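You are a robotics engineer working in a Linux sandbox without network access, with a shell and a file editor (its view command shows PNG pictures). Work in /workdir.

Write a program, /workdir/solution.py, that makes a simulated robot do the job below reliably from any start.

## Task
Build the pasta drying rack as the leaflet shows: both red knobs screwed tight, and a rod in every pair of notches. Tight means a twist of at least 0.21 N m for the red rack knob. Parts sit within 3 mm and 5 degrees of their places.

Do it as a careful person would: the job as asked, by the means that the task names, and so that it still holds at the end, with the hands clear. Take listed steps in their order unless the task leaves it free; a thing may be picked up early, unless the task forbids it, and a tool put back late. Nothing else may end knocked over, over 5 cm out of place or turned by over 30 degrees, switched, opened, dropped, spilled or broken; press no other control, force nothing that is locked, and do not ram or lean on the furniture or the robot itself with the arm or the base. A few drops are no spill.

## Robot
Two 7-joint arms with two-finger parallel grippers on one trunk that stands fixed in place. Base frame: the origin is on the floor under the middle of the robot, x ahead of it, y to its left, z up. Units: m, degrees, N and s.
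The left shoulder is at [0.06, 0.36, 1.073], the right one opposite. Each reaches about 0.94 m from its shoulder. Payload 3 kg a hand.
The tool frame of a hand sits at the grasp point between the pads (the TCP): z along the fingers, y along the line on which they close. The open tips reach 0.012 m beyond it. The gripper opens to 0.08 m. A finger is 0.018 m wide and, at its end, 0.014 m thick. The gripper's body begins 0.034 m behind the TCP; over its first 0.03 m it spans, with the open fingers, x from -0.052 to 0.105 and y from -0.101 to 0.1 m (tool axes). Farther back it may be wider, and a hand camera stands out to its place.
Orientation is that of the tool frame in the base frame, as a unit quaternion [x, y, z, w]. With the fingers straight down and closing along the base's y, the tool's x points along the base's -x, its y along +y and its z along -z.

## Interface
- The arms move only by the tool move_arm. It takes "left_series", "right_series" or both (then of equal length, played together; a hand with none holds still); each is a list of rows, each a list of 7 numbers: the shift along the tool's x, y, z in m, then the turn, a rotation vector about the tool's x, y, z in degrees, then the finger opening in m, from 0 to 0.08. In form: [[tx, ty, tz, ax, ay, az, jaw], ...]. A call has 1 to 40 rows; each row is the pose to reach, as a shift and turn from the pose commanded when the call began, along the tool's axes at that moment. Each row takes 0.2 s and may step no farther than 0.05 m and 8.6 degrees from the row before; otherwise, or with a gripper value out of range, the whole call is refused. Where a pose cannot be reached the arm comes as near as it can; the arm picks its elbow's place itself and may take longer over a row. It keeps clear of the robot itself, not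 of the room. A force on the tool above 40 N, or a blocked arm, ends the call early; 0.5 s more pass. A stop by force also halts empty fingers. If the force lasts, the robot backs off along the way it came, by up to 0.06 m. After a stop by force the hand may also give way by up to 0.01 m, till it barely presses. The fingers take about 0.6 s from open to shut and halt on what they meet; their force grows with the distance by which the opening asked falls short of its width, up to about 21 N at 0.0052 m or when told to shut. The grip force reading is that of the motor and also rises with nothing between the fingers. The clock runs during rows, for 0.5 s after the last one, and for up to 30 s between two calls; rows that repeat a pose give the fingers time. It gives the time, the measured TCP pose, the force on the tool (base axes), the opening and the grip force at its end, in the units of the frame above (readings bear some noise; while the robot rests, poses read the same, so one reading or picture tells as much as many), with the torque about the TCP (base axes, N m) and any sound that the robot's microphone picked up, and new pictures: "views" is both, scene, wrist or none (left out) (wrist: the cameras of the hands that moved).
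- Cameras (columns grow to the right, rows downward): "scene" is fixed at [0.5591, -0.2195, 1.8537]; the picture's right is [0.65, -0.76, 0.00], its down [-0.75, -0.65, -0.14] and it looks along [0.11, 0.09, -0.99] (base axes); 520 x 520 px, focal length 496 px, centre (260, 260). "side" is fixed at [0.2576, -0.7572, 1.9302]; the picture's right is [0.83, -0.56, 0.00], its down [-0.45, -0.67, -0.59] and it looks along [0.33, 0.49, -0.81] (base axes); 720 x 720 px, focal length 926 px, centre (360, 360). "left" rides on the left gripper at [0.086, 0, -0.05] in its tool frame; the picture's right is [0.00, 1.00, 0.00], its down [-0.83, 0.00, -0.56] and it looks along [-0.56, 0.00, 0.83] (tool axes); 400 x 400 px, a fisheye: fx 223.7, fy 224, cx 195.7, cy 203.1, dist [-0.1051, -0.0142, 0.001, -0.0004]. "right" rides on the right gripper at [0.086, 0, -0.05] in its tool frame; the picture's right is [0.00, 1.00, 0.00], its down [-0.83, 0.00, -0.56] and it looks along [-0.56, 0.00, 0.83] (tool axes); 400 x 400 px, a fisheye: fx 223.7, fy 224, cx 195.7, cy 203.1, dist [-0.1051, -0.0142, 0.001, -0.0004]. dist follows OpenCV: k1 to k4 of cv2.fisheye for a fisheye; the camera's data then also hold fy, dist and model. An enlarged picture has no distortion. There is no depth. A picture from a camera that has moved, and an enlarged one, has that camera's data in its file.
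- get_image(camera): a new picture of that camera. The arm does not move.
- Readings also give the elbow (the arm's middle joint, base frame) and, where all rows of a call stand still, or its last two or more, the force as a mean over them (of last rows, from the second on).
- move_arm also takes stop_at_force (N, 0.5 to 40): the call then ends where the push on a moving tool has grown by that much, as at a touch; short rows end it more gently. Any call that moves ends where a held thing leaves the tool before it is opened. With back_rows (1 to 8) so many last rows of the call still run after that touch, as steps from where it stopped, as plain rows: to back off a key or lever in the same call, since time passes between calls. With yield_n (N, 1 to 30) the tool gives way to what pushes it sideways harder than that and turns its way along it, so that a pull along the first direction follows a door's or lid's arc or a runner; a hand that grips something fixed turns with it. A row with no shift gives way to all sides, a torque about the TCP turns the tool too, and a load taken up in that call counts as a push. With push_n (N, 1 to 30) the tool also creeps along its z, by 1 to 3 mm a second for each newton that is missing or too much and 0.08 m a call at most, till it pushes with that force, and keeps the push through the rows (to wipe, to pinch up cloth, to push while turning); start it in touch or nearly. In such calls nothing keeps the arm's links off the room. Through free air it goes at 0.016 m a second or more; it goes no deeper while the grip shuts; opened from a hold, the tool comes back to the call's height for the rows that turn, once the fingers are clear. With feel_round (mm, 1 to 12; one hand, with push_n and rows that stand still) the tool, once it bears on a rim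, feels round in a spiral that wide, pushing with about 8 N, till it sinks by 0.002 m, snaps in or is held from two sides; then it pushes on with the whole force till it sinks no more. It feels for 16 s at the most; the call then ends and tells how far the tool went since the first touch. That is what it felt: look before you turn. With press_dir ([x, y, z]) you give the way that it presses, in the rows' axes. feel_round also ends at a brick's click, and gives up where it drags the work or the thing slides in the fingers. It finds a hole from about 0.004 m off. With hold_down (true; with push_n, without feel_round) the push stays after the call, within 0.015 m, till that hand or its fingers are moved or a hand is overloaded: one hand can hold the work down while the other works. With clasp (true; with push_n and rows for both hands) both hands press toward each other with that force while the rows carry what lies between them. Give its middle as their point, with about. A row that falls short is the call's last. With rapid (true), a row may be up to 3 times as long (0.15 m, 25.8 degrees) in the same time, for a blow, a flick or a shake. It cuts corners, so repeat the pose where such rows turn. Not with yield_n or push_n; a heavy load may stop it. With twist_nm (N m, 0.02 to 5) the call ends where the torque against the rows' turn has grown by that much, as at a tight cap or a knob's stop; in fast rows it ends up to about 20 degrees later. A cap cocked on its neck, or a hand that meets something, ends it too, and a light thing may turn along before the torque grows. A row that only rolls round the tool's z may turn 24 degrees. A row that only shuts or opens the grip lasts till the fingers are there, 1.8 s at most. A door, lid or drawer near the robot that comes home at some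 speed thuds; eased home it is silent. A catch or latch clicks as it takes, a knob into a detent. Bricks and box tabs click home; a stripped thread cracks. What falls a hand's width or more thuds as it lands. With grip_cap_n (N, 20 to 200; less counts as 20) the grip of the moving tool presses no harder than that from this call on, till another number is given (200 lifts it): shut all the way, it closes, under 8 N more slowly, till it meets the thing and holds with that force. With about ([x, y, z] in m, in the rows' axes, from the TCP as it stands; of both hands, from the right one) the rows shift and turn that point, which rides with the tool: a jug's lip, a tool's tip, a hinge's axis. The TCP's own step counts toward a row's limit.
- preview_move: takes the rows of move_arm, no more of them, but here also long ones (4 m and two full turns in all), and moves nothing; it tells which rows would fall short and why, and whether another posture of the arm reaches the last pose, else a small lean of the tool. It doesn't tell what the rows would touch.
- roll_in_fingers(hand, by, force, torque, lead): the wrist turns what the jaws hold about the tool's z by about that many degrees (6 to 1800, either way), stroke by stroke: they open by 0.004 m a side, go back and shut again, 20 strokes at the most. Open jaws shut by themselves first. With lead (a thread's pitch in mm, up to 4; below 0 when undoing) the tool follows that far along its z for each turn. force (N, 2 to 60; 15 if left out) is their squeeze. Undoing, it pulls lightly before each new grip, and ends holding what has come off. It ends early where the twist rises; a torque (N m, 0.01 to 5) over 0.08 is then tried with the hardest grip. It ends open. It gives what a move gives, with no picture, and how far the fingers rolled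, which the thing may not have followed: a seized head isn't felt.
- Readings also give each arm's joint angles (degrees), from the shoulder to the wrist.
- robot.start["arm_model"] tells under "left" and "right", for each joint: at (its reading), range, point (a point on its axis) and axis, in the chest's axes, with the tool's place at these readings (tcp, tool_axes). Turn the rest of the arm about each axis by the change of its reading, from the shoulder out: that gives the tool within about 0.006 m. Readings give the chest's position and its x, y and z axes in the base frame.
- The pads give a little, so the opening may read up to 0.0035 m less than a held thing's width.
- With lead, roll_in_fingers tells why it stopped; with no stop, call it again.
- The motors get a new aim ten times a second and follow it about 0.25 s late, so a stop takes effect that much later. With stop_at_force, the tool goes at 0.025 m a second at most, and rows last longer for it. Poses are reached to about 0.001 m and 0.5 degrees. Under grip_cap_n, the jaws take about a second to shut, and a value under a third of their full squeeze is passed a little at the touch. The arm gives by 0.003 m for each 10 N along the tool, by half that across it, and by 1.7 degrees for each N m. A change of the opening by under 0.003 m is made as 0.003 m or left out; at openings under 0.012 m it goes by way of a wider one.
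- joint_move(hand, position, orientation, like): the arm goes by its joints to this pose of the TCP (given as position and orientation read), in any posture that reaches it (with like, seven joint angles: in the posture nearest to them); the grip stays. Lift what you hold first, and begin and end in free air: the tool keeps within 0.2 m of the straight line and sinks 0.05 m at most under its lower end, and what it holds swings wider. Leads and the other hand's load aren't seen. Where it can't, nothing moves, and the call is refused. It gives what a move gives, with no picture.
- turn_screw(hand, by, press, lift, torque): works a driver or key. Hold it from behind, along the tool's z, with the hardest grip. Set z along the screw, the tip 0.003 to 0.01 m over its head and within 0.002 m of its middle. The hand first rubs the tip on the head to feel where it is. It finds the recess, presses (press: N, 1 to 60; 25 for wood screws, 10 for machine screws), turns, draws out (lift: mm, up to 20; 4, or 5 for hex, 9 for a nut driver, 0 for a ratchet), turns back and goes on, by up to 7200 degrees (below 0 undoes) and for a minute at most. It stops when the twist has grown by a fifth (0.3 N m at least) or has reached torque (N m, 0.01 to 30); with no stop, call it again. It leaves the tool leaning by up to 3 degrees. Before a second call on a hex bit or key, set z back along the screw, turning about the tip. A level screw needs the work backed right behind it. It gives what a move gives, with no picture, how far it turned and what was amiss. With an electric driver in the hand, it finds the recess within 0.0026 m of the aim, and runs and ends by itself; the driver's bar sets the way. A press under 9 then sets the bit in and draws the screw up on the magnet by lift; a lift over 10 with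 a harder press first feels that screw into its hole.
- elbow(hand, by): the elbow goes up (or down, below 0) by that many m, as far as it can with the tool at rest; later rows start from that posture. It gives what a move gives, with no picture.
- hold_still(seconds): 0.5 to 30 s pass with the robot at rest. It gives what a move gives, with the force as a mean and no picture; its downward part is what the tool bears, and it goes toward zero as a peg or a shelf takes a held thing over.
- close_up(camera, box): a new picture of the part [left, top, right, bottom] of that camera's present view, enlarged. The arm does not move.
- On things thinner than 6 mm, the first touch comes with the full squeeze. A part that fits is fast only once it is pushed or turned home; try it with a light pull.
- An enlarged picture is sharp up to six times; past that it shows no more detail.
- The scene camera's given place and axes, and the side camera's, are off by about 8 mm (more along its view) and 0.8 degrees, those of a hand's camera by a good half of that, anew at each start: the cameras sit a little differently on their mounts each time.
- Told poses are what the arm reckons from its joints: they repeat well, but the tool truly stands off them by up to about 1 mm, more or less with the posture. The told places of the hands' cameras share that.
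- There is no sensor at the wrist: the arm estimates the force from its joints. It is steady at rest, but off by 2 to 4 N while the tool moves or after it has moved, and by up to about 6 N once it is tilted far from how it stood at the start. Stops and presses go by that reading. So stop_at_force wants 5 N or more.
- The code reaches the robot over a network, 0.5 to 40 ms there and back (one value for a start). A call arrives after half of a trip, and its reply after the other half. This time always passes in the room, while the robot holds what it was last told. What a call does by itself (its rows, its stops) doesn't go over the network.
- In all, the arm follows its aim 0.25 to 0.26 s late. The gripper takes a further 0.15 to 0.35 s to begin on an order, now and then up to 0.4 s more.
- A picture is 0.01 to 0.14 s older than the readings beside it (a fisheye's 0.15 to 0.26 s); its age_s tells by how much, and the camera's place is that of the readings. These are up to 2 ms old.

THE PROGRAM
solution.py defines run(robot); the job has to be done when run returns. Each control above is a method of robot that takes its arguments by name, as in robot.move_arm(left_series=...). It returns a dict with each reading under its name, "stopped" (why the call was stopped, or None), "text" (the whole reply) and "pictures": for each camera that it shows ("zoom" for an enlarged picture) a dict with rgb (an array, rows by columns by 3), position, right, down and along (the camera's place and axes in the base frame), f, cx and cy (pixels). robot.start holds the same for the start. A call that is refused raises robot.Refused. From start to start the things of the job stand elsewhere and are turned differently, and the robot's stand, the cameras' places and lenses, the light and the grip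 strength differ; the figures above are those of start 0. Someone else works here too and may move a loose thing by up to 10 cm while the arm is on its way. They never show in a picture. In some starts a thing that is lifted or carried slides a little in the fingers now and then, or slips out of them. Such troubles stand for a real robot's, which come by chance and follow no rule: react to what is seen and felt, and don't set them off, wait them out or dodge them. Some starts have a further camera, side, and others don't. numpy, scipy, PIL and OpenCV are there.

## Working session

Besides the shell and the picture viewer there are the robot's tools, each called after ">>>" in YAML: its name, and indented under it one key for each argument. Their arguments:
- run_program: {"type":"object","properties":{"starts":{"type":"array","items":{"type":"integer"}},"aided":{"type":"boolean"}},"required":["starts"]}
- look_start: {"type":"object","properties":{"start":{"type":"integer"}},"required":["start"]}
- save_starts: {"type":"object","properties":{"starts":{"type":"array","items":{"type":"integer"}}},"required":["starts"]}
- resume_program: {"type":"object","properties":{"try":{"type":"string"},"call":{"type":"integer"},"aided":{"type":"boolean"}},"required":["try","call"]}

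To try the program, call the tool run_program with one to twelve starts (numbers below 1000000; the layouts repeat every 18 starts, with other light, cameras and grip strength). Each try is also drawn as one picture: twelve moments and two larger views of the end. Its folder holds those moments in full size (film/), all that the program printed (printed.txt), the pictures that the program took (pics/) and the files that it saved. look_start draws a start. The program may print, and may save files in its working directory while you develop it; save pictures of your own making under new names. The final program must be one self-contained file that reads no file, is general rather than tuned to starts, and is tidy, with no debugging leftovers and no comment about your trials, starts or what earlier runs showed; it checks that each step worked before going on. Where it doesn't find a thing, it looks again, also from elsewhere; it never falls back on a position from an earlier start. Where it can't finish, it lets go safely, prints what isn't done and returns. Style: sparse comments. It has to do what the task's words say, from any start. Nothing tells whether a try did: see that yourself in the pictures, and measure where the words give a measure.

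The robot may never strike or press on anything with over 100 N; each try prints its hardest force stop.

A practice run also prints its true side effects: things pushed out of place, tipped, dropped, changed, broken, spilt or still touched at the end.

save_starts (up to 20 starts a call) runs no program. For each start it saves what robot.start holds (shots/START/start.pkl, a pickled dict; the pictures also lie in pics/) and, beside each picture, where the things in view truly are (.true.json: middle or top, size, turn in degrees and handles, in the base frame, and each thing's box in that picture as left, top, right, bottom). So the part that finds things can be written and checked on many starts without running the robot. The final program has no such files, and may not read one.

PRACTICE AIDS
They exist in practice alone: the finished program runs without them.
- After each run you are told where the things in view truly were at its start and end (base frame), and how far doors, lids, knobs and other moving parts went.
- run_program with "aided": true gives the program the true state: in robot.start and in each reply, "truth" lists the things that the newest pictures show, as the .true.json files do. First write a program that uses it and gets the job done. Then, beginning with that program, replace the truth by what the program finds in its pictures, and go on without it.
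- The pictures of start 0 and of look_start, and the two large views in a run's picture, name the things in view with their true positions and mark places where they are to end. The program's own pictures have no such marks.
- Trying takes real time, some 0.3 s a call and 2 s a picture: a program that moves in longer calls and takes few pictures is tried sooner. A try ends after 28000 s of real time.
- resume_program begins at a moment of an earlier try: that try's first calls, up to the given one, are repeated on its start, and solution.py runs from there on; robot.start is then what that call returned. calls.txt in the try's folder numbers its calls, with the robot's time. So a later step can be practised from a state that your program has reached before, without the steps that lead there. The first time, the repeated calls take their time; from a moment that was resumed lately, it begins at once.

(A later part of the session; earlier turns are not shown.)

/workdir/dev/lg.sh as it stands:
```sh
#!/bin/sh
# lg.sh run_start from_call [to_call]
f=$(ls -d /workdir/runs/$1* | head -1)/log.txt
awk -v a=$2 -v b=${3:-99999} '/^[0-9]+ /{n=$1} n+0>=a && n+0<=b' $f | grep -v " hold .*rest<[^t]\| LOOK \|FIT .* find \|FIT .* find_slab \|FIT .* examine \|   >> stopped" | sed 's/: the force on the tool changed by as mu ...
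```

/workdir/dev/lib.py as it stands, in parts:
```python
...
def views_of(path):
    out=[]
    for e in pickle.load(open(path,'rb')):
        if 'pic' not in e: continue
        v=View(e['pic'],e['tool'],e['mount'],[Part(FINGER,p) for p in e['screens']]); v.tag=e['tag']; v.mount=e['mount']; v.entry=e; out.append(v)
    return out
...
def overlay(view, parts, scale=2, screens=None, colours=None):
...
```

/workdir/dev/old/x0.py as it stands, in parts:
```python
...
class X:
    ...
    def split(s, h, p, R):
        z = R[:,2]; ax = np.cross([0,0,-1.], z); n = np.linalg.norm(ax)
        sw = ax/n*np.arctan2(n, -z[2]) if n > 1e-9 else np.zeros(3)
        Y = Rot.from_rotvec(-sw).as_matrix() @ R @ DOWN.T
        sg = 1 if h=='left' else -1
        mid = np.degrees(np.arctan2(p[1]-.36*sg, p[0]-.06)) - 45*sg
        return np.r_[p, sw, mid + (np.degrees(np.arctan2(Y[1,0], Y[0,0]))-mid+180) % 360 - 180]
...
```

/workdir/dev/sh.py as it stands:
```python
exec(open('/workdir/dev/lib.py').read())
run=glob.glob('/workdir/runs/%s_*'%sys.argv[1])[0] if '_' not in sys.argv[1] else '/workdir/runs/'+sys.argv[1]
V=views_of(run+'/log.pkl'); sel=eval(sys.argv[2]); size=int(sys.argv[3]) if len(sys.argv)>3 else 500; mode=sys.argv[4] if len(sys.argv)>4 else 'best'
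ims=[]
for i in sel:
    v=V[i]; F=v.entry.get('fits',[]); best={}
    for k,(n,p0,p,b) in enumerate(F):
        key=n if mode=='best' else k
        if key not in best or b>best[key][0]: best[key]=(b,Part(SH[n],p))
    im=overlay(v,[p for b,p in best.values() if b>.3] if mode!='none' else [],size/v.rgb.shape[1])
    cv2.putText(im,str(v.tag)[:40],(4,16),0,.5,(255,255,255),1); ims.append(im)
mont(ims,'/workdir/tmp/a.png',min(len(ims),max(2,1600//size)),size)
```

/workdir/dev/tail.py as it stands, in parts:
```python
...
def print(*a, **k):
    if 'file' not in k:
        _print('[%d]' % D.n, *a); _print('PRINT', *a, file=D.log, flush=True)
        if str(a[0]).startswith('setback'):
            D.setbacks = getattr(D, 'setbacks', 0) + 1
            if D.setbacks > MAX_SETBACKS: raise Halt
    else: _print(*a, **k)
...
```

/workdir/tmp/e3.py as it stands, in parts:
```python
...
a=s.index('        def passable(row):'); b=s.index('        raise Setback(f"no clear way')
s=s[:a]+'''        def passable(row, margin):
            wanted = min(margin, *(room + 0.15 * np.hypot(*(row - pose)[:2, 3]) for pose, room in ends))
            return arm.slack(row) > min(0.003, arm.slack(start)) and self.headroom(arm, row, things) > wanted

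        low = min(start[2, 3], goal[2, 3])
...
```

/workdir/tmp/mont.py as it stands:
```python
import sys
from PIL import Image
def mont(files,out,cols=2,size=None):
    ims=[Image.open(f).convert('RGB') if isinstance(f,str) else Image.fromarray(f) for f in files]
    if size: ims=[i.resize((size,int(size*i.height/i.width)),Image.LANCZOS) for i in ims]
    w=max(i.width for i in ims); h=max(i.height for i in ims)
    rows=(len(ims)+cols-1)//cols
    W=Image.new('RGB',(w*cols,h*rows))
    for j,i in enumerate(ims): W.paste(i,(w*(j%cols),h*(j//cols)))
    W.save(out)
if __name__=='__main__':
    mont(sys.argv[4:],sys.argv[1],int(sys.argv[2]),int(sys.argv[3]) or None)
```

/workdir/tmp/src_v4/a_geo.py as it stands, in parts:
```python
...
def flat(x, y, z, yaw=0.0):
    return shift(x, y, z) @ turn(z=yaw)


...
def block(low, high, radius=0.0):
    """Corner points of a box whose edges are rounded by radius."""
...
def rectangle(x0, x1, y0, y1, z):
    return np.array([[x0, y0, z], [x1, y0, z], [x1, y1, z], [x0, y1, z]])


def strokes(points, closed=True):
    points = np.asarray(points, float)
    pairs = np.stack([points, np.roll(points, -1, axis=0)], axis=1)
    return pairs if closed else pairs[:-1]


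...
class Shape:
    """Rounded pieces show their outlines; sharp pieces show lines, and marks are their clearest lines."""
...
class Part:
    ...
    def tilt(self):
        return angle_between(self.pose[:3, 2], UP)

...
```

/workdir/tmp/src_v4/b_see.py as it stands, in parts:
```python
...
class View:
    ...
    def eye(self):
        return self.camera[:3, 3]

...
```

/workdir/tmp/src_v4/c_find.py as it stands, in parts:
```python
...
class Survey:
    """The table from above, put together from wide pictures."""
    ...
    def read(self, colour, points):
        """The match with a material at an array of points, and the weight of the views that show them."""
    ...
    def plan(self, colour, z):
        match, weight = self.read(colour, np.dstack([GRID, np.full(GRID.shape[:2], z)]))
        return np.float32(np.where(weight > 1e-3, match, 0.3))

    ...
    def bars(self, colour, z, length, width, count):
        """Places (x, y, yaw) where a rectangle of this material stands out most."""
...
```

```bash
cd /workdir; grep -h "FIT .* check_load" runs/03[3-7]*/log.txt | awk '{print}' | python3 -c "
import sys,re
for l in sys.stdin:
    m=re.search(r'FIT (\w+) (\[.*?\]) check_load (\S+).*moved \[(.*?)\](.*)',l)
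    if not m: continue
    v=[float(x) for x in m[4].split()]
    if max(map(abs,v[:3]))>1.8 or max(map(abs,v[3:]))>2.5 or float(m[3])<.65: print(m[1],m[2],m[3],v,m[5][:40])
"; grep -c "FIT .* check_load" runs/03[3-7]*/log.txt; W=190 sh dev/lg.sh 037_start12 300 335 | sed 's/ q [-0-9 ]*$//; s/ T \[[^]]*\]//'
```

```text
upright [24] 0.86 [-0.7, -1.1, 2.2, -0.1, 0.1, -0.1]  err [-1.4 -1.4 -1.8] true yaw -157.0 ti
rod [59] 0.95 [-0.1, 0.2, -3.5, -0.0, 1.8, -0.2]  err [ 0.2 -2.2  4.3] true yaw 111.0 til
rod [60] 0.83 [-0.1, 0.5, 2.2, -0.0, -2.2, 0.4]  err [-0.3 -0.8  1.1] true yaw 116.0 til
rod [64] 0.86 [-0.0, 0.4, -2.7, -0.0, 1.2, -0.1]  err [ 0.8 -1.6  3.4] true yaw 111.0 til
upright [41] 0.76 [-0.9, -1.1, -2.2, 0.1, -0.1, -0.1]  err [-1.6  1.   0.7] true yaw 172.0 til
knob [20] 0.82 [-1.9, -0.2, 2.1, 0.1, 4.0, -0.0]  err [ 1.1 -1.6 -0.4] true yaw -47.0 til
rail [35] 0.73 [0.1, -0.2, 2.8, 0.9, 3.1, 0.2]  err [ 0.3 -0.5  1.5] true yaw 64.0 tilt
knob [48] 0.75 [4.0, -0.3, -2.0, -0.0, -10.6, -0.0]  err [1.5 3.7 2.7] true yaw 40.0 tilt 17
knob [49] 0.80 [-0.6, -0.0, 0.3, -0.0, -2.9, -0.0]  err [0.8 2.8 2.7] true yaw 39.0 tilt 16
knob [64] 0.96 [-0.8, -0.4, 0.8, -0.1, 4.0, 0.1]  err [ 0.7 -1.  -0.3] true yaw 53.0 tilt
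rod [86] 0.82 [-0.1, 0.6, -3.4, -0.1, 3.0, -0.1]  err [-2.4  0.1  4.4] true yaw -26.0 til
rod [87] 0.93 [-0.1, 0.4, 2.3, -0.0, -2.4, 0.5]  err [-1.  -0.4  1.9] true yaw -18.0 til
upright [37] 0.87 [-2.0, 0.4, 1.7, -0.1, 0.6, 0.0]  err [ 0.8 -2.7 -0.8] true yaw -170.0 ti
knob [44] 0.89 [-2.0, 0.5, 2.0, -0.0, 2.8, 0.1]  err [ 0.9 -0.5 -3.5] true yaw -71.0 til
upright [47] 0.88 [-1.9, 0.5, 1.1, 0.1, 1.0, 0.0]  err [ 1.5 -1.8 -1. ] true yaw -171.0 ti
rail [55] 0.78 [0.7, 0.5, 3.9, 0.0, -0.5, 0.2]  err [ 0.5 -0.6  1.3] true yaw -170.0 ti
rod [86] 0.90 [-0.2, 0.1, -4.3, -0.0, 3.4, -0.2]  err [-0.1 -3.   5. ] true yaw 101.0 til
rod [104] 0.69 [0.0, 0.1, 0.7, 0.1, 5.6, 0.7]  err [  4.5   6.6 -13.3] true yaw -74.0 
rod [105, 106] 0.59 [-0.0, 0.0, -0.0, -0.0, -0.0, -0.0]  err [  6.4   6.4 -12.3] true yaw -78.0 
rod [113] 0.85 [-0.1, 0.3, -3.8, -0.0, 2.0, -0.4]  err [-0.3 -3.9  5.1] true yaw 100.0 til
rod [118] 0.90 [0.1, 0.3, -2.3, -0.0, -1.9, -0.3]  err [ 0.6 -1.4  1.5] true yaw 111.0 til
knob [19] 0.90 [-0.1, -2.9, -0.7, 0.1, -0.2, -1.1]  err [-2.6  1.7  2.3] true yaw -61.0 til
knob [22] 0.90 [-1.4, -2.5, 1.3, 0.2, 2.2, -0.2]  err [-1.5 -2.9 -1.8] true yaw -74.0 til
upright [52] 0.79 [-2.1, -2.3, 0.6, -0.1, 2.0, -0.2]  err [-2.5 -4.4  1.2] true yaw -145.0 ti
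upright [33] 0.77 [0.2, -0.6, 4.9, 0.1, -0.7, -0.2]  err [ 1.  -2.5  0.8] true yaw -134.0 ti
runs/033_start11/log.txt:10
runs/033_start5/log.txt:0
runs/034_start11/log.txt:0
runs/035_start11/log.txt:0
runs/036_start11/log.txt:30
runs/036_start5/log.txt:16
runs/037_start12/log.txt:38
runs/037_start15/log.txt:34
runs/037_start8/log.txt:4
runs/037_start9/log.txt:8
300 t500 L 1 turn_knob  [ 0.7063 -0.057   0.9576] yaw16.1 sl0 F [-0.3,-0.4,-1.5] gap 0.0262 42.1
302 t507 L 32 turn_knob {'twist_nm': 0.25} [ 0.7068 -0.0553  0.957 ] yaw-151.5 sl0 F [-0.6,-0.5,-1.8] gap 0.0262 42.2
   STOPPED: stopped in row 25 (left hand): the torque grew by the amount asked
303 t508 L 1 turn_knob  [ 0.7069 -0.0554  0.957 ] yaw-153.3 sl0 F [0.3,-0.7,-1.5] gap 0.0262 41.8
305 t510 L 1 turn_knob  [ 0.7071 -0.0554  0.957 ] yaw-155.7 sl0 F [-0.2,0.1,-1.0] gap 0.0262 41.8
307 t511 L 1 turn_knob  [ 0.7072 -0.0555  0.957 ] yaw-158.3 sl0 F [0.5,-0.2,-1.2] gap 0.0262 42.1
309 t513 L 1 turn_knob  [ 0.7073 -0.0555  0.957 ] yaw-160.8 sl0 F [0.7,-0.4,-1.4] gap 0.0262 42.3
311 t515 L 1 turn_knob  [ 0.7072 -0.0555  0.957 ] yaw-163.3 sl0 F [0.4,0.5,-1.4] gap 0.0262 42.4
313 t516 L 1 turn_knob  [ 0.7073 -0.0555  0.957 ] yaw-165.7 sl0 F [-0.3,0.2,-2.1] gap 0.0262 42.4
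315 t518 L 1 grip  [ 0.7072 -0.0555  0.957 ] yaw-166.4 sl0 F [-0.8,0.1,-2.0] gap 0.0382 0.1
316 t520 L 5 screw<set_knob  [ 0.7064 -0.0559  1.0069] yaw-166.4 sl0 F [-0.6,-1.1,-2.1] gap 0.0382 0.0
   FIT rail [46] sight 0.88 mid [ 0.7068 -0.0555  0.93  ] yaw154.3 tilt0.3 moved [-0.1 -0.3 -0.  -0.2 -0.2  0.1] err [-1.2 -0.5  1. ] true yaw 65.0 tilt 0
   FIT knob [46] check_knob 0.89 mid [ 0.707  -0.0558  0.9499] yaw154.3 tilt0.3 moved [ 0.4 -0.4 -0.  -0.   0.   0. ] err [-1.  -0.8  0.9] true yaw -3.0 tilt 0
== advance call 318 real 650 []
== push_base call 318 real 650 []
== mount call 318 real 650 ['place5']
319 t526 L 18 tr<take  [0.7268 0.2428 0.8272] yaw-60.0 sl0 F [-0.8,0.3,-3.3] gap 0.0382 0.0
   FIT knob [47] confirm 0.70 mid [0.725  0.2411 0.7509] yaw0.5 tilt2.2 moved [-0.7 -1.3 -0.5  0.1 -0.  -0.1] err [-1.   0.1 -0.1] true yaw 106.0 tilt 180
322 t528 L 4 settle<take  [0.7249 0.2413 0.7851] yaw-60.0 sl0 F [0.6,-0.5,-1.3] gap 0.0382 0.1
323 t530 L 6 take {'saf': 10} [0.7246 0.2416 0.757 ] yaw-60.0 sl0 F [-1.0,0.2,-1.3] gap 0.0382 0.1
324 t531 L 1 grip<take  [0.7246 0.2416 0.7569] yaw-60.0 sl0 F [-0.8,0.1,-1.3] gap 0.0262 42.2
325 t532 L 4 take  [0.725  0.2412 0.7912] yaw-59.8 sl0 F [0.3,-0.1,-3.2] gap 0.0262 42.4
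326 t536 L 18 tr<carry<set_knob  [0.7855 0.1072 0.9889] yaw-116.4 sl2 F [-1.3,-0.7,-1.7] gap 0.0262 42.0
   FIT knob [48] check_load 0.75 mid [0.7865 0.1097 0.9847] yaw-55.4 tilt10.8 moved [  4.   -0.3  -2.   -0.  -10.6  -0. ] err [1.5 3.7 2.7] true yaw 40.0 tilt 178
329 t538 L 2 tr<carry<set_knob  [0.784  0.1044 0.9849] yaw-116.2 sl13 F [1.8,-0.8,-1.6] gap 0.0262 42.1
   FIT knob [49] check_load 0.80 mid [0.7848 0.1068 0.9817] yaw-55.8 tilt2.9 moved [-0.6 -0.   0.3 -0.  -2.9 -0. ] err [0.8 2.8 2.7] true yaw 39.0 tilt 167
   FIT knob [50] check_load 0.80 mid [0.7848 0.1068 0.9816] yaw-55.8 tilt2.9 moved [-0.  0.  0. -0. -0. -0.] err [0.8 2.8 2.6] true yaw 39.0 tilt 167
   FIT rail [50] check_target 0.79 mid [0.7849 0.1066 0.93  ] yaw154.3 tilt0.2 moved [-0.2 -0.3  0.  -0.2  0.1  0.1] err [-0.1 -1.4  1. ] true yaw -115.0 tilt 0
   FIT upright [50] find_stud 0.98 mid [0.7842 0.1064 0.8513] yaw64.4 tilt0.2 moved [-0.5  0.   0.  -0.  -0.   0.1] err [-0.8 -0.6  0.5] true yaw -115.0 tilt 0
333 t540 L 3 settle<bring<insert<set_knob  [0.7826 0.1032 0.9683] yaw-116.3 sl16 F [0.3,-0.5,-2.6] gap 0.0262 41.9
334 t541 L 2 settle<bring<insert<set_knob  [0.784  0.1034 0.9679] yaw-116.3 sl16 F [1.0,0.0,-1.7] gap 0.0262 42.2
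335 t542 L 2 settle<bring<insert<set_knob  [0.7833 0.1042 0.9678] yaw-116.3 sl16 F [-0.2,0.0,-1.0] gap 0.0262 42.1
```

```bash
cd /workdir; grep -n "FIT knob .* examine" runs/037_start12/log.txt | cut -c1-190 | awk '{ if ($6>0.6) print }' | head -30; grep -n "LOOK.*examine\|== set_aside\|== review" runs/037_start12/log.txt | cut -c1-120
```

```text
137:   FIT knob [15] examine 0.74 mid [0.5985 0.3125 0.7514] yaw-3.4 tilt2.0 moved [-1.6  0.5 -0.5 -1.8 -0.9 -3.4] err [-0.5  1.5  0.4] true yaw -18.0 tilt 180
138:   FIT knob [15] examine 0.76 mid [0.5984 0.3127 0.7516] yaw-0.6 tilt2.1 moved [-1.  -0.4 -0.4 -2.  -0.9 -0.7] err [-0.6  1.7  0.6] true yaw -18.0 tilt 180
139:   FIT knob [15] examine 0.93 mid [0.5991 0.3109 0.7526] yaw-1.5 tilt179.6 moved [-0.3 -2.1  0.6  0.2 -0.4 -1.5] err [ 0.1 -0.1  1.6] true yaw -18.0 tilt 180
143:   FIT knob [15] examine 0.61 mid [0.5991 0.3131 0.7555] yaw69.8 tilt88.3 moved [ -0.2   0.    0.    1.7  -0.4 -13.6] err [0.1 2.1 4.5] true yaw -18.0 tilt 180
144:   FIT knob [15] examine 0.67 mid [0.598  0.3129 0.7551] yaw117.3 tilt88.6 moved [-1.4 -0.1 -0.4  1.2  0.6 -0.7] err [-1.   1.9  4.1] true yaw -18.0 tilt 180
148:   FIT knob [15] examine 0.62 mid [0.5997 0.3154 0.7552] yaw-142.1 tilt89.2 moved [  0.3   2.4  -0.3  -0.6   0.5 -20.9] err [0.7 4.4 4.2] true yaw -18.0 tilt 180
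155:   FIT knob [16] examine 0.72 mid [0.7257 0.2424 0.7514] yaw0.6 tilt2.2 moved [ 0.2  1.7 -0.4 -2.1 -0.8  0.6] err [-0.3  1.4  0.4] true yaw 106.0 tilt 180
156:   FIT knob [16] examine 0.67 mid [0.7256 0.2431 0.7521] yaw-1.3 tilt0.7 moved [-0.5 -3.4  0.1  0.2 -0.7 -1.2] err [-0.4  2.1  1.1] true yaw 106.0 tilt 180
161:   FIT knob [16] examine 0.61 mid [0.7259 0.2432 0.7555] yaw107.1 tilt89.5 moved [-0.3 -3.3 -0.   0.5  0.2 -2. ] err [-0.1  2.2  4.5] true yaw 106.0 tilt 180
168:   FIT knob [16] examine 0.63 mid [0.7259 0.2447 0.7558] yaw-114.6 tilt89.7 moved [-0.2 -1.8  0.3 -0.4  0.1 -7. ] err [-0.1  3.7  4.8] true yaw 106.0 tilt 180
268:   FIT knob [21] examine 0.62 mid [0.6325 0.652  0.7522] yaw0.4 tilt3.0 moved [ 0.1 -0.2  0.2 -2.  -2.2  0.3] err [ 0.5 -1.  -0.8] true yaw -122.0 tilt 90
269:   FIT knob [21] examine 0.62 mid [0.634  0.6512 0.7524] yaw5.0 tilt178.0 moved [ 1.6 -1.1  0.4  1.9 -0.4  5. ] err [ 2.  -1.8 -0.6] true yaw -122.0 tilt 90
270:   FIT knob [21] examine 0.63 mid [0.631  0.6529 0.7552] yaw166.5 tilt91.9 moved [-1.4  0.6 -0.3  0.3  1.9 -8.8] err [-1.  -0.1  2.2] true yaw -122.0 tilt 90
274:   FIT knob [21] examine 0.94 mid [0.6325 0.6521 0.7545] yaw13.3 tilt90.3 moved [ 0.1 -0.2 -1.  -0.  -0.5 26.9] err [ 0.5 -0.9  1.5] true yaw -122.0 tilt 90
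275:   FIT knob [21] examine 0.94 mid [0.6325 0.6521 0.7545] yaw2.4 tilt90.3 moved [ 0.1 -0.2 -1.   0.  -0.4 -2.8] err [ 0.5 -0.9  1.5] true yaw -122.0 tilt 90
276:   FIT knob [21] examine 0.96 mid [0.6325 0.6521 0.7545] yaw-22.7 tilt90.3 moved [  0.1  -0.2  -1.   -0.   -0.3 -32.4] err [ 0.5 -0.9  1.5] true yaw -122.0 tilt 90
278:   FIT knob [21] examine 0.63 mid [0.6324 0.6537 0.7554] yaw-175.5 tilt89.9 moved [-0.1  1.5 -0.1 -0.   0.1 -9.9] err [0.4 0.7 2.4] true yaw -122.0 tilt 90
279:   FIT knob [21] examine 0.61 mid [0.6305 0.6523 0.755 ] yaw-93.6 tilt89.8 moved [-1.9  0.1 -0.5 -0.2  0.   0.7] err [-1.5 -0.7  2. ] true yaw -122.0 tilt 90
280:   FIT knob [21] examine 0.62 mid [0.631  0.653  0.7553] yaw121.3 tilt90.8 moved [-1.4  0.8 -0.2  0.7  0.4  7. ] err [-1.   0.   2.3] true yaw -122.0 tilt 90
281:   FIT knob [21] examine 0.65 mid [0.6318 0.6526 0.7548] yaw-23.6 tilt87.5 moved [-0.6  0.3 -0.7 -0.9 -2.3 -3. ] err [-0.2 -0.4  1.8] true yaw -122.0 tilt 90
306:   FIT knob [24] examine 0.84 mid [0.6254 0.6508 0.7547] yaw147.2 tilt18.1 moved [ 1.4 -1.   0.   0.2 -0.3 -0.3] err [-1.6 -0.2  3.7] true yaw 170.0 tilt 0
307:   FIT knob [24] examine 0.92 mid [0.6267 0.65   0.7519] yaw-0.7 tilt0.3 moved [ 0.2  0.1 -0.1 -0.1 -0.3 -0.7] err [-0.3 -1.   0.9] true yaw 170.0 tilt 0
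310:   FIT knob [24] examine 0.67 mid [0.6236 0.6484 0.7556] yaw66.9 tilt89.5 moved [-2.9 -1.5  0.1  0.4 -0.3 20.6] err [-3.4 -2.6  4.6] true yaw 170.0 tilt 0
313:   FIT knob [24] examine 0.61 mid [0.6258 0.6507 0.7553] yaw124.5 tilt88.4 moved [-0.8  0.8 -0.2  1.3  0.9  0.1] err [-1.2 -0.3  4.3] true yaw 170.0 tilt 0
317:   FIT knob [24] examine 0.67 mid [0.6269 0.6534 0.7552] yaw36.2 tilt90.3 moved [ 0.3  3.5 -0.3  0.2 -0.3  6.9] err [-0.1  2.4  4.2] true yaw 170.0 tilt 0
318:   FIT knob [24] examine 0.65 mid [0.6266 0.6535 0.7551] yaw-113.7 tilt88.8 moved [  0.1   3.6  -0.4  -1.2   0.3 -20.9] err [-0.4  2.5  4.1] true yaw 170.0 tilt 0
949:   FIT knob [62] examine 0.94 mid [0.65   0.6053 0.7521] yaw-1.9 tilt179.4 moved [ 0.4 -0.9  0.1 -0.1 -0.6 -1.9] err [ 0.  -0.7  1.1] true yaw 41.0 tilt 180
950:   FIT knob [62] examine 0.68 mid [0.6484 0.6063 0.7517] yaw1.9 tilt2.9 moved [-1.3  0.7 -0.3 -0.9 -2.8  1.8] err [-1.6  0.3  0.7] true yaw 41.0 tilt 180
951:   FIT knob [62] examine 0.94 mid [0.65   0.6053 0.7521] yaw-1.7 tilt179.4 moved [ 0.4 -0.3  0.1 -0.2 -0.6 -1.7] err [ 0.  -0.7  1.1] true yaw 41.0 tilt 180
957:   FIT knob [62] examine 0.69 mid [0.6479 0.6065 0.7548] yaw149.2 tilt88.1 moved [-1.7  0.9 -0.7  1.   1.7 -0.7] err [-2.1  0.5  3.8] true yaw 41.0 tilt 180
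4:== review call 2 real 1 []
118:54 LOOK 13 view_of<examine<review f335
127:58 LOOK 14 view_of<examine<review f292
136:62 LOOK 15 view_of<examine<review f942
154:65 LOOK 16 view_of<examine<review f1071
201:69 LOOK 17 view_of<examine<review f305
216:75 LOOK 18 view_of<examine<review f400
241:== set_aside call 75 real 126 ['knob[0.5991 0.3109 0.7526]']
266:98 LOOK 21 view_of<examine<follow<set_aside f1077
283:== set_aside call 98 real 158 ['knob[0.6325 0.6521 0.7545]']
305:118 LOOK 24 view_of<examine<follow<set_aside f1102
868:== review call 524 real 976 []
943:559 LOOK 61 view_of<examine<review f353
948:563 LOOK 62 view_of<examine<review f939
1014:== set_aside call 563 real 1032 ['knob[0.65   0.6053 0.7521]']
1037:584 LOOK 65 view_of<examine<follow<set_aside f1015
1054:== set_aside call 584 real 1065 ['knob[0.6288 0.6495 0.7546]']
1077:605 LOOK 68 view_of<examine<follow<set_aside f1043
1504:== review call 890 real 1654 []
```

```bash
cd /workdir; sed -n 155,157p runs/037_start12/log.txt | cut -c1-190; python dev/sh.py 037_start12 "[15,16,47,48]" 400 best
```

```text
   FIT knob [16] examine 0.72 mid [0.7257 0.2424 0.7514] yaw0.6 tilt2.2 moved [ 0.2  1.7 -0.4 -2.1 -0.8  0.6] err [-0.3  1.4  0.4] true yaw 106.0 tilt 180
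   FIT knob [16] examine 0.67 mid [0.7256 0.2431 0.7521] yaw-1.3 tilt0.7 moved [-0.5 -3.4  0.1  0.2 -0.7 -1.2] err [-0.4  2.1  1.1] true yaw 106.0 tilt 180
   FIT knob [16] examine 0.50 mid [0.7276 0.2477 0.7518] yaw3.5 tilt178.9 moved [ 1.5  1.3 -0.2 -0.3  1.1  3.5] err [1.6 6.7 0.8] true yaw 106.0 tilt 180
```

View /workdir/tmp/a.png

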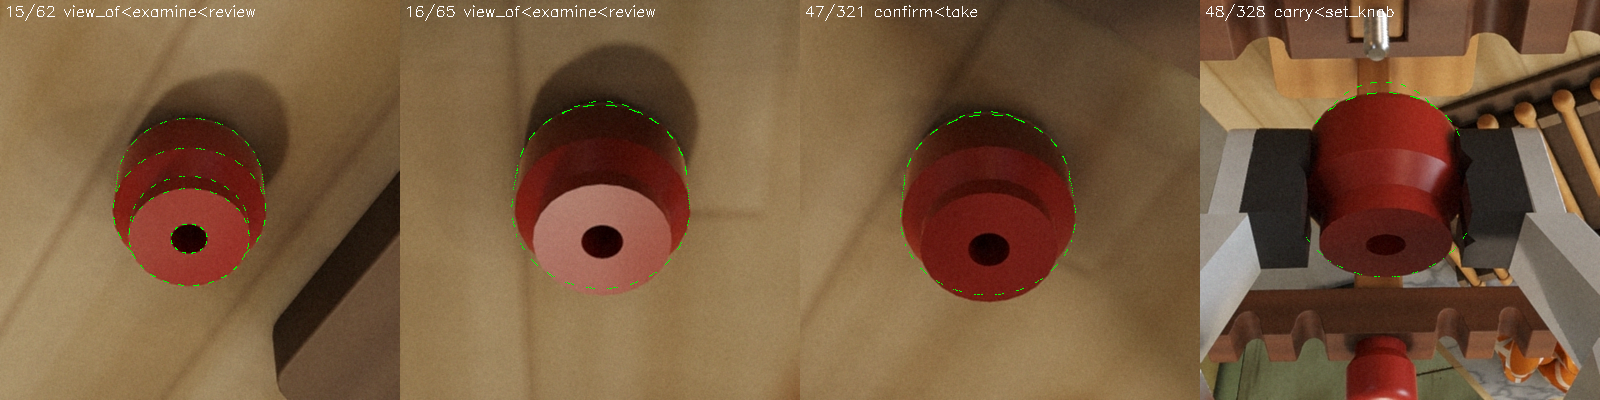

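```bash
cd /workdir; cat > tmp/st1.py <<'E'
import re,glob,sys,collections,numpy as np
S=collections.defaultdict(lambda:([],[]))
for f in [g for p in sys.argv[1:] for g in glob.glob('/workdir/runs/%s*/log.txt'%p)]:
    for l in open(f):
        m=re.search(r'FIT ([\w ]+?) (\[.*?\]) (\S+) (\S+) mid .*yaw(\S+) tilt(\S+) moved \[(.*?)\] err \[(.*?)\] true yaw (\S+) tilt (\S+)',l)
        if not m: continue
        e=np.linalg.norm([float(x) for x in m[8].split()]); b=float(m[4])
        ok=e<4.5 and (m[1] not in('knob','rail') or abs(float(m[6])-float(m[10]))<12)
        S[m[3],m[1]][0 if ok else 1].append(b)
for k,(g,b) in sorted(S.items()):
    print('%-14s %-12s'%k,'good n=%3d'%len(g),np.percentile(g,[0,10,50,100]).round(2) if g else '','  bad n=%3d'%len(b),np.percentile(b,[50,90,100]).round(2) if b else '')
E
python tmp/st1.py 036 037; python dev/sh.py 037_start15 "[0,1,2,3,4,5,6]" 400 none
```

```text
check_knob     knob         good n=  8 [0.89 0.92 0.95 0.97]   bad n=  0 
check_load     knob         good n= 27 [0.82 0.87 0.91 0.99]   bad n=  4 [0.78 0.8  0.8 ]
check_load     rail         good n= 21 [0.73 0.78 0.87 0.97]   bad n=  0 
check_load     rod          good n= 43 [0.8  0.82 0.91 0.96]   bad n= 11 [0.84 0.9  0.95]
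check_load     upright      good n= 23 [0.76 0.79 0.86 0.91]   bad n=  1 [0.79 0.79 0.79]
check_target   base         good n= 10 [0.84 0.85 0.92 0.95]   bad n=  1 [0.88 0.88 0.88]
check_target   rail         good n= 33 [0.72 0.79 0.87 0.99]   bad n=  0 
check_target   upright      good n=  9 [0.79 0.82 0.88 0.98]   bad n=  0 
confirm        knob         good n= 13 [0.86 0.87 0.94 0.97]   bad n=  2 [0.64 0.69 0.7 ]
confirm        rail         good n=  7 [0.76 0.81 0.87 0.95]   bad n=  0 
confirm        rod          good n= 16 [0.91 0.94 0.97 0.99]   bad n=  2 [0.8  0.89 0.91]
confirm        upright      good n=  6 [0.69 0.71 0.79 0.83]   bad n=  4 [0.7  0.86 0.88]
examine        knob         good n=151 [0.35 0.41 0.61 0.97]   bad n=505 [0.51 0.62 0.98]
examine        rail         good n= 58 [0.56 0.73 0.84 0.94]   bad n=112 [0.52 0.71 0.75]
examine        rod          good n= 45 [0.79 0.88 0.94 0.99]   bad n= 26 [0.64 0.96 0.97]
examine        upright      good n=  3 [0.81 0.82 0.85 0.88]   bad n=  8 [0.57 0.7  0.71]
find           knob         good n= 38 [0.42 0.57 0.7  0.98]   bad n=237 [0.47 0.67 0.89]
find           rail         good n= 45 [0.55 0.6  0.7  0.85]   bad n=478 [0.41 0.56 0.8 ]
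find           rod          good n=264 [0.39 0.44 0.64 0.98]   bad n=218 [0.43 0.75 0.92]
find           upright      good n= 23 [0.31 0.52 0.7  0.85]   bad n=345 [0.38 0.49 0.63]
find_slab      base         good n= 38 [0.47 0.59 0.69 0.85]   bad n= 56 [0.46 0.58 0.83]
find_slab      parts board  good n=  1 [0.76 0.76 0.76 0.76]   bad n=  2 [0.41 0.47 0.48]
find_stud      upright      good n=  9 [0.75 0.77 0.85 0.98]   bad n=  0 
measure_base   base         good n= 17 [0.9  0.92 0.94 0.96]   bad n=  1 [0.47 0.47 0.47]
rack_view      base         good n= 57 [0.75 0.87 0.94 0.99]   bad n=  0 
set_rod        rod          good n= 23 [0.66 0.8  0.86 0.93]   bad n=  1 [0.45 0.45 0.45]
sight          knob         good n= 11 [0.79 0.84 0.88 0.93]   bad n=  4 [0.43 0.48 0.48]
sight          rail         good n= 97 [0.7  0.77 0.84 0.95]   bad n=  6 [0.27 0.3  0.31]
sight          rod          good n= 34 [0.7  0.75 0.8  0.93]   bad n=  6 [0.34 0.53 0.57]
sight          upright      good n= 22 [0.35 0.56 0.74 0.91]   bad n=  4 [0.34 0.6  0.68]
take           knob         good n=  6 [0.89 0.9  0.94 0.98]   bad n=  0 
take           rail         good n=  5 [0.82 0.84 0.9  0.93]   bad n=  0 
take           rod          good n=  8 [0.93 0.94 0.95 1.  ]   bad n=  1 [0.47 0.47 0.47]
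take           upright      good n=  4 [0.7  0.73 0.79 0.84]   bad n=  0 
```

View /workdir/tmp/a.png

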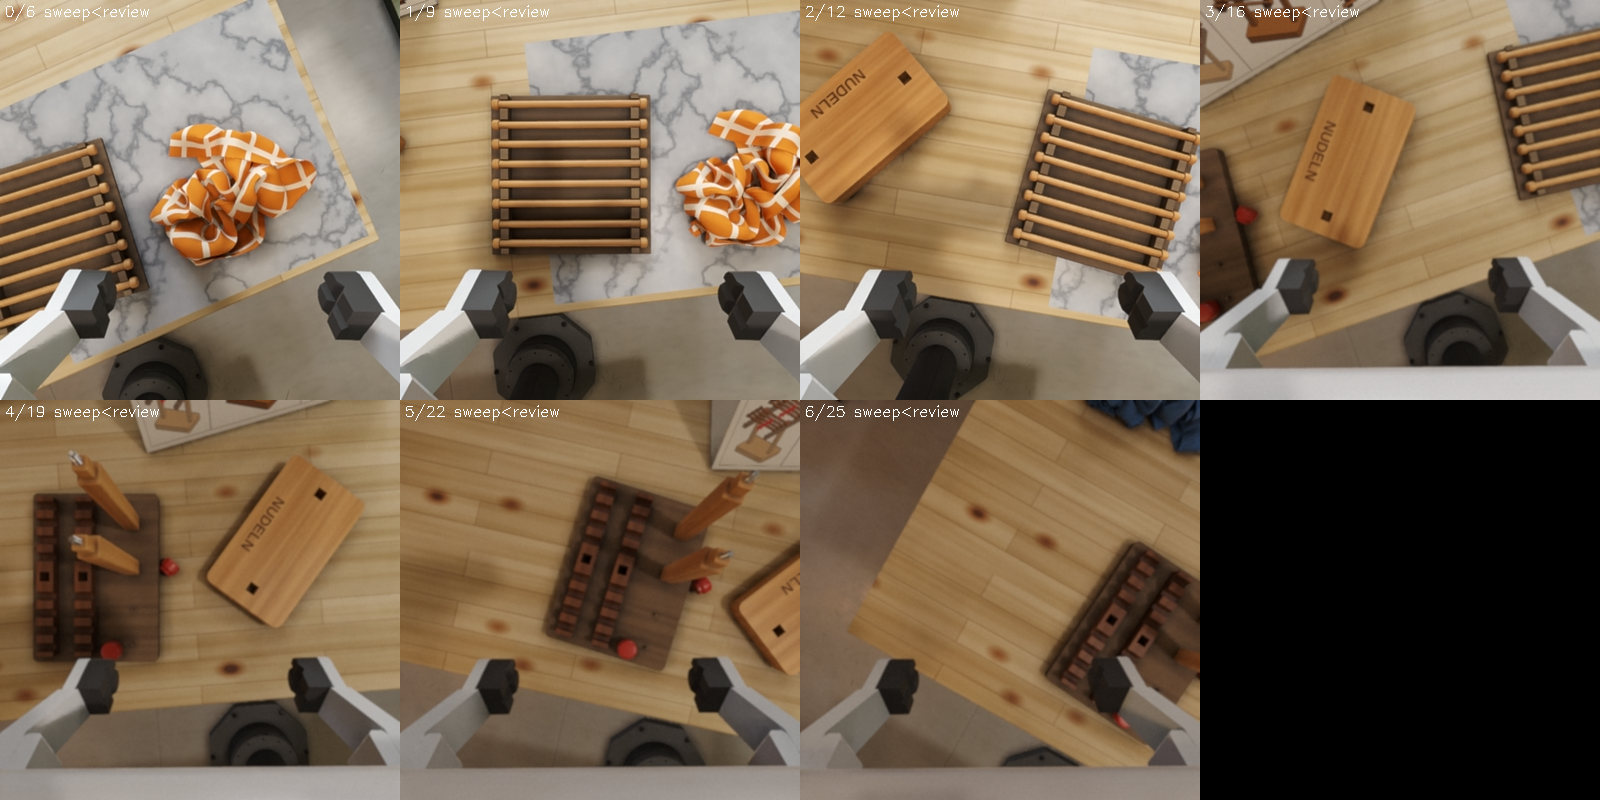

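```bash
cd /workdir; python - <<'E'
exec(open('/workdir/dev/lib.py').read())
V=views_of('/workdir/runs/037_start15/log.pkl')
for i,v in enumerate(V):
    if i>=92 and i<108: print(i,v.tag,int(v.f),v.eye.round(3))
T=V[1].entry['truth']
for t in T:
    if 'rod' in t['name']: print({k:v for k,v in t.items() if k!='box'})
E
```

```text
92 92/642 sweep<review 240 [ 0.718 -0.363  1.135]
93 93/645 sweep<review 240 [ 0.715 -0.141  1.14 ]
94 94/649 sweep<review 240 [0.742 0.014 1.139]
95 95/652 sweep<review 240 [0.735 0.227 1.132]
96 96/655 sweep<review 240 [0.723 0.409 1.138]
97 97/658 sweep<review 240 [0.734 0.596 1.14 ]
98 98/661 rack_view<inspect_rack<review 240 [0.682 0.127 1.207]
99 99/664 view_of<inspect_rack<review 395 [0.853 0.227 1.154]
100 100/667 view_of<examine<review 333 [0.734 0.249 1.205]
101 101/671 view_of<examine<review 316 [ 0.771 -0.247  1.006]
102 102/674 rack_view<measure_rails 240 [0.68  0.124 1.206]
103 103/677 confirm<take 93 [ 0.783 -0.208  0.873]
104 104/686 carry<set_rod 197 [0.646 0.067 1.005]
105 105/689 carry<set_rod 137 [0.642 0.068 0.999]
106 106/690 set_rod 93 [0.642 0.068 0.999]
107 107/699 rack_view<measure_rails<set_rod 240 [0.681 0.125 1.205]
{'name': 'drying rod', 'centre': [0.664, -0.289, 0.76], 'size': [0.015, 0.015, 0.233], 'yaw': 174.0, 'tilt': 90, 'foot_top_z': [0.751, 0.768]}
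{'name': 'drying rod', 'centre': [0.692, -0.292, 0.76], 'size': [0.015, 0.015, 0.233], 'yaw': -6.0, 'tilt': 90, 'foot_top_z': [0.751, 0.768]}
{'name': 'drying rod', 'centre': [0.723, -0.296, 0.76], 'size': [0.015, 0.015, 0.233], 'yaw': 174.0, 'tilt': 90, 'foot_top_z': [0.751, 0.768]}
{'name': 'drying rod', 'centre': [0.753, -0.299, 0.76], 'size': [0.015, 0.015, 0.233], 'yaw': 174.0, 'tilt': 90, 'foot_top_z': [0.751, 0.768]}
{'name': 'drying rod', 'centre': [0.783, -0.302, 0.76], 'size': [0.015, 0.015, 0.233], 'yaw': 174.0, 'tilt': 90, 'foot_top_z': [0.751, 0.768]}
{'name': 'drying rod', 'centre': [0.813, -0.306, 0.76], 'size': [0.015, 0.015, 0.233], 'yaw': 174.0, 'tilt': 90, 'foot_top_z': [0.751, 0.768]}
{'name': 'drying rod', 'centre': [0.841, -0.309, 0.76], 'size': [0.015, 0.015, 0.233], 'yaw': -6.0, 'tilt': 90, 'foot_top_z': [0.751, 0.768]}
{'name': 'drying rod', 'centre': [0.872, -0.312, 0.76], 'size': [0.015, 0.015, 0.233], 'yaw': 174.0, 'tilt': 90, 'foot_top_z': [0.751, 0.768]}
{'name': 'rod board', 'centre': [0.767, -0.301, 0.752], 'size': [0.25, 0.25, 0.024], 'yaw': -96.0, 'tilt': 0, 'foot_top_z': [0.74, 0.764]}
```

```bash
cd /workdir; python - <<'E'
exec(open('/workdir/dev/lib.py').read())
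V=views_of('/workdir/runs/037_start15/log.pkl')
ribs=[block((-0.125,s*.092,0),(0.125,s*.104,.02)) for s in(-1,1)]
lines=[strokes(rectangle(-.12,.12,s*.085,s*.097,.02)) for s in(-1,1)]
S=Shape('t','stained',sharp=[block((-.125,-.125,-.004),(.125,.125,0))],lines=[strokes(rectangle(-.125,.125,-.125,.125,0)),*lines])
p=Part(S,flat(.767,-.301,.744,-6))
mont([overlay(V[i],[p],700/V[i].rgb.shape[1],screens=[]) for i in (101,103)],'/workdir/tmp/a.png',2,700)
E
```

```text
(no output)
```

View /workdir/tmp/a.png

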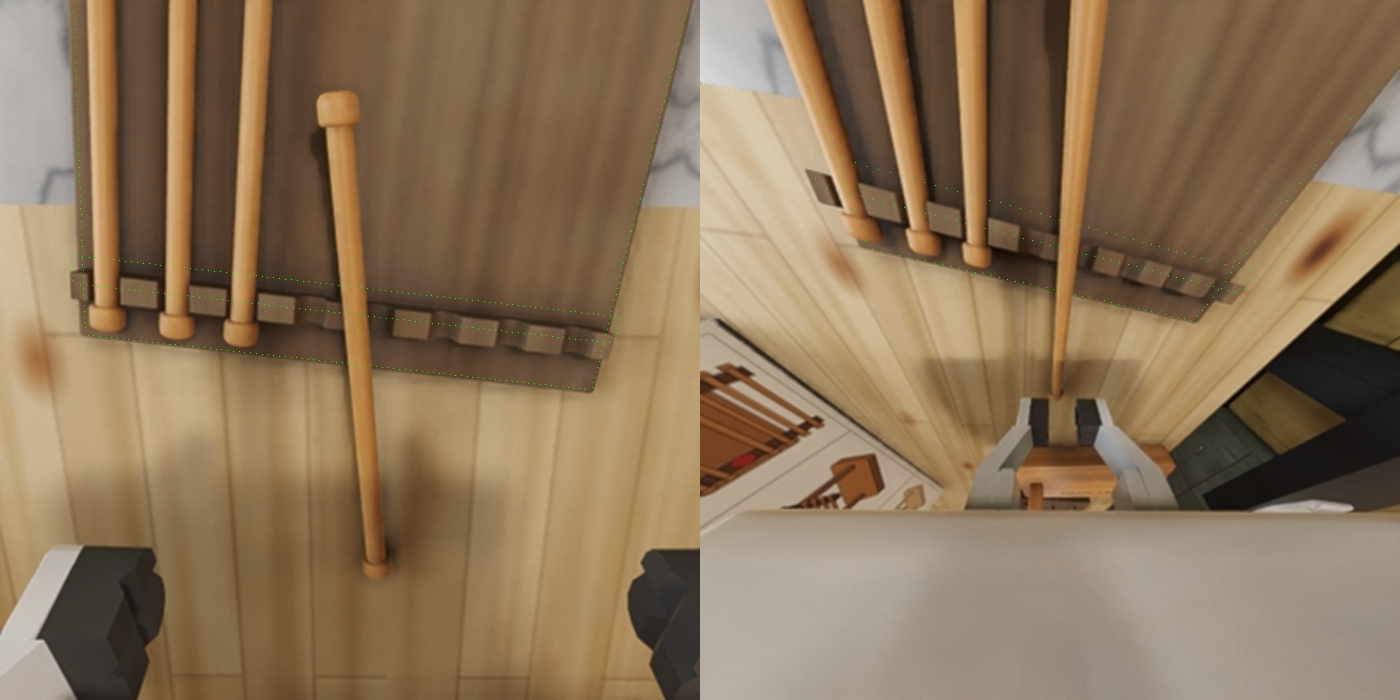

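```bash
cd /workdir; for r in 036_start11 037_start8 037_start9 037_start12 037_start15; do echo $r; grep "FIT parts board\|THING parts board" runs/$r/log.txt | awk '/THING/{print "   ->",$4,$5,$6,$7,$8; next}{printf "%s(%s %s %s) ", $8,$10,$11,$14}' | tr -d '[' | cut -c1-220; done
```

```text
036_start11
0.76(0.7678 0.4293 yaw179.3) 0.48( 0.7431 yaw89.3) 0.34( 0.7422 yaw111.3)    -> 0.7678 0.4293 0.7522] yaw-0.7 tilt0.0
037_start8
0.81(0.7757 0.3194 tilt0.0) 0.50( 0.7705 yaw90.5) 0.44(0.734 0.4561 tilt0.0)    -> 0.7757 0.3194 0.7531] yaw2.8 tilt0.0
0.78(0.7757 0.319 tilt0.0) 0.79(0.7757 0.319 tilt0.0) 0.41( 0.7705 ]) 0.29(0.689 0.4562 tilt0.0)    -> 0.7757 0.319 0.7532] yaw2.8 tilt0.0
0.68(0.7737 0.319 tilt0.0) 0.67(0.7737 0.3191 tilt0.0) 0.37( 0.7706 ]) 0.35(0.6829 0.452 tilt0.0)    -> 0.7737 0.319 0.7533] yaw2.8 tilt0.0
0.71(0.7747 0.3188 tilt0.0) 0.70(0.7748 0.3189 tilt0.0) 0.42( 0.771 yaw90.9) 0.34(0.6958 0.4586 yaw63.3)    -> 0.7747 0.3188 0.7535] yaw2.9 tilt0.0
0.72(0.7754 0.3183 tilt0.0) 0.72(0.7755 0.3183 tilt0.0) 0.35( 0.7477 yaw90.4) 0.32(0.6957 0.4368 tilt0.0)    -> 0.7754 0.3183 0.7535] yaw2.6 tilt0.0
037_start9
0.48(0.7417 0.356 tilt0.0) 0.53( 0.7702 yaw94.7) 0.30(0.7315 0.2338 tilt0.0)    ->  0.7702 -0.3568 0.7523] yaw94.7
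0.37( 0.7706 yaw94.5) 0.42( 0.7703 yaw94.6) 0.45(0.7726 0.3173 tilt0.0) 0.40(0.6596 0.3559 tilt0.0)    -> 0.7726 0.3173 0.7524] yaw83.4 tilt0.0
0.45(0.7742 0.3193 tilt0.0) 0.51( 0.7709 yaw94.5) 0.42(0.7742 0.3196 tilt0.0) 0.38(0.6596 0.3572 tilt0.0)    ->  0.7709 -0.3524 0.7526] yaw94.5
0.48( 0.7707 yaw94.5) 0.46( 0.7708 yaw94.4) 0.42(0.7729 0.3175 tilt0.0) 0.40(0.6588 0.3563 tilt0.0)    ->  0.7707 -0.3566 0.7528] yaw94.5
0.50( 0.7709 yaw94.5) 0.50( 0.7709 yaw94.3) 0.35(0.773 0.3172 tilt0.0) 0.41(0.6591 0.3562 tilt0.0)    ->  0.7709 -0.3566 0.7525] yaw94.3
037_start12
0.75(0.769 0.3793 tilt0.0) 0.47( 0.7468 yaw90.0) 0.39(0.7383 0.5143 tilt0.0)    -> 0.769 0.3793 0.7532] yaw-0.3 tilt0.0
0.93(0.7691 0.3794 tilt0.0) 0.92(0.7691 0.3794 tilt0.0) 0.47( 0.7467 ]) 0.33(0.8072 0.2646 tilt0.0)    -> 0.7691 0.3794 0.7533] yaw-0.3 tilt0.0
0.86(0.7683 0.3795 tilt0.0) 0.83(0.7682 0.3795 tilt0.0) 0.43( 0.7731 yaw-1.1) 0.38(0.8075 0.2704 tilt0.0)    -> 0.7683 0.3795 0.7534] yaw-0.3 tilt0.0
037_start15
0.86(0.775 0.3839 tilt0.0) 0.53( 0.7427 yaw83.8) 0.40( 0.7373 yaw87.0)    -> 0.775 0.3839 0.7523] yaw-4.6 tilt0.0
0.79(0.7745 0.3842 tilt0.0) 0.80(0.7745 0.3842 tilt0.0) 0.54( 0.7422 yaw84.0) 0.41( 0.7361 yaw89.1)    -> 0.7745 0.3842 0.7528] yaw-4.8 tilt0.0
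0.83(0.7735 0.3843 tilt0.0) 0.83(0.7735 0.3843 tilt0.0) 0.50( 0.7418 yaw83.7) 0.34(0.7359 0.2491 tilt0.0)    -> 0.7735 0.3843 0.7526] yaw-4.8 tilt0.0
```

```bash
cd /workdir; python - <<'E'
exec(open('/workdir/dev/lib.py').read())
V=views_of('/workdir/runs/037_start9/log.pkl')
S=Survey(V[:7],.74)
ims=[cv2.resize(V[i].rgb,(500,500)) for i in (4,5)]
for c in 'dark','wood','brown','shaded wood':
    p=S.plan(c,.756)[::-1,::-1][:, 100:720]; ims.append(cv2.cvtColor(np.uint8(p.clip(0,1)*255),cv2.COLOR_GRAY2RGB))
W=np.zeros((1100,1240,3),np.uint8); W[:500,:500]=ims[0]; W[:500,500:1000]=ims[1]
for k,im in enumerate(ims[2:]): W[505+295*(k//2):505+295*(k//2)+290, 620*(k%2):620*(k%2)+620]=im
cv2.imwrite('/workdir/tmp/a.png',W[...,::-1])
print(np.array(S.bars('dark',.756,.27,.2,4)))
E
```

```text
Traceback (most recent call last):
  File "<stdin>", line 8, in <module>
ValueError: could not broadcast input array from shape (291,620,3) into shape (290,620,3)
```

```bash
cd /workdir; python - <<'E'
exec(open('/workdir/dev/lib.py').read())
V=views_of('/workdir/runs/037_start9/log.pkl')
S=Survey(V[:7],.74)
ims=[cv2.resize(V[i].rgb,(500,500)) for i in (4,5)]
for c in 'dark','wood','brown','shaded wood':
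    p=S.plan(c,.756)[::-1,::-1][:290, 100:720]; ims.append(cv2.cvtColor(np.uint8(p.clip(0,1)*255),cv2.COLOR_GRAY2RGB))
W=np.zeros((1100,1240,3),np.uint8); W[:500,:500]=ims[0]; W[:500,500:1000]=ims[1]
for k,im in enumerate(ims[2:]): W[505+295*(k//2):505+295*(k//2)+290, 620*(k%2):620*(k%2)+620]=im
cv2.imwrite('/workdir/tmp/a.png',W[...,::-1])
print(np.array(S.bars('dark',.756,.27,.2,4)))
E
```

```text
[[  0.742   0.36  175.   ]
 [  0.77   -0.346  95.   ]
 [  0.728   0.234 170.   ]
 [  0.644  -0.352  95.   ]]
```

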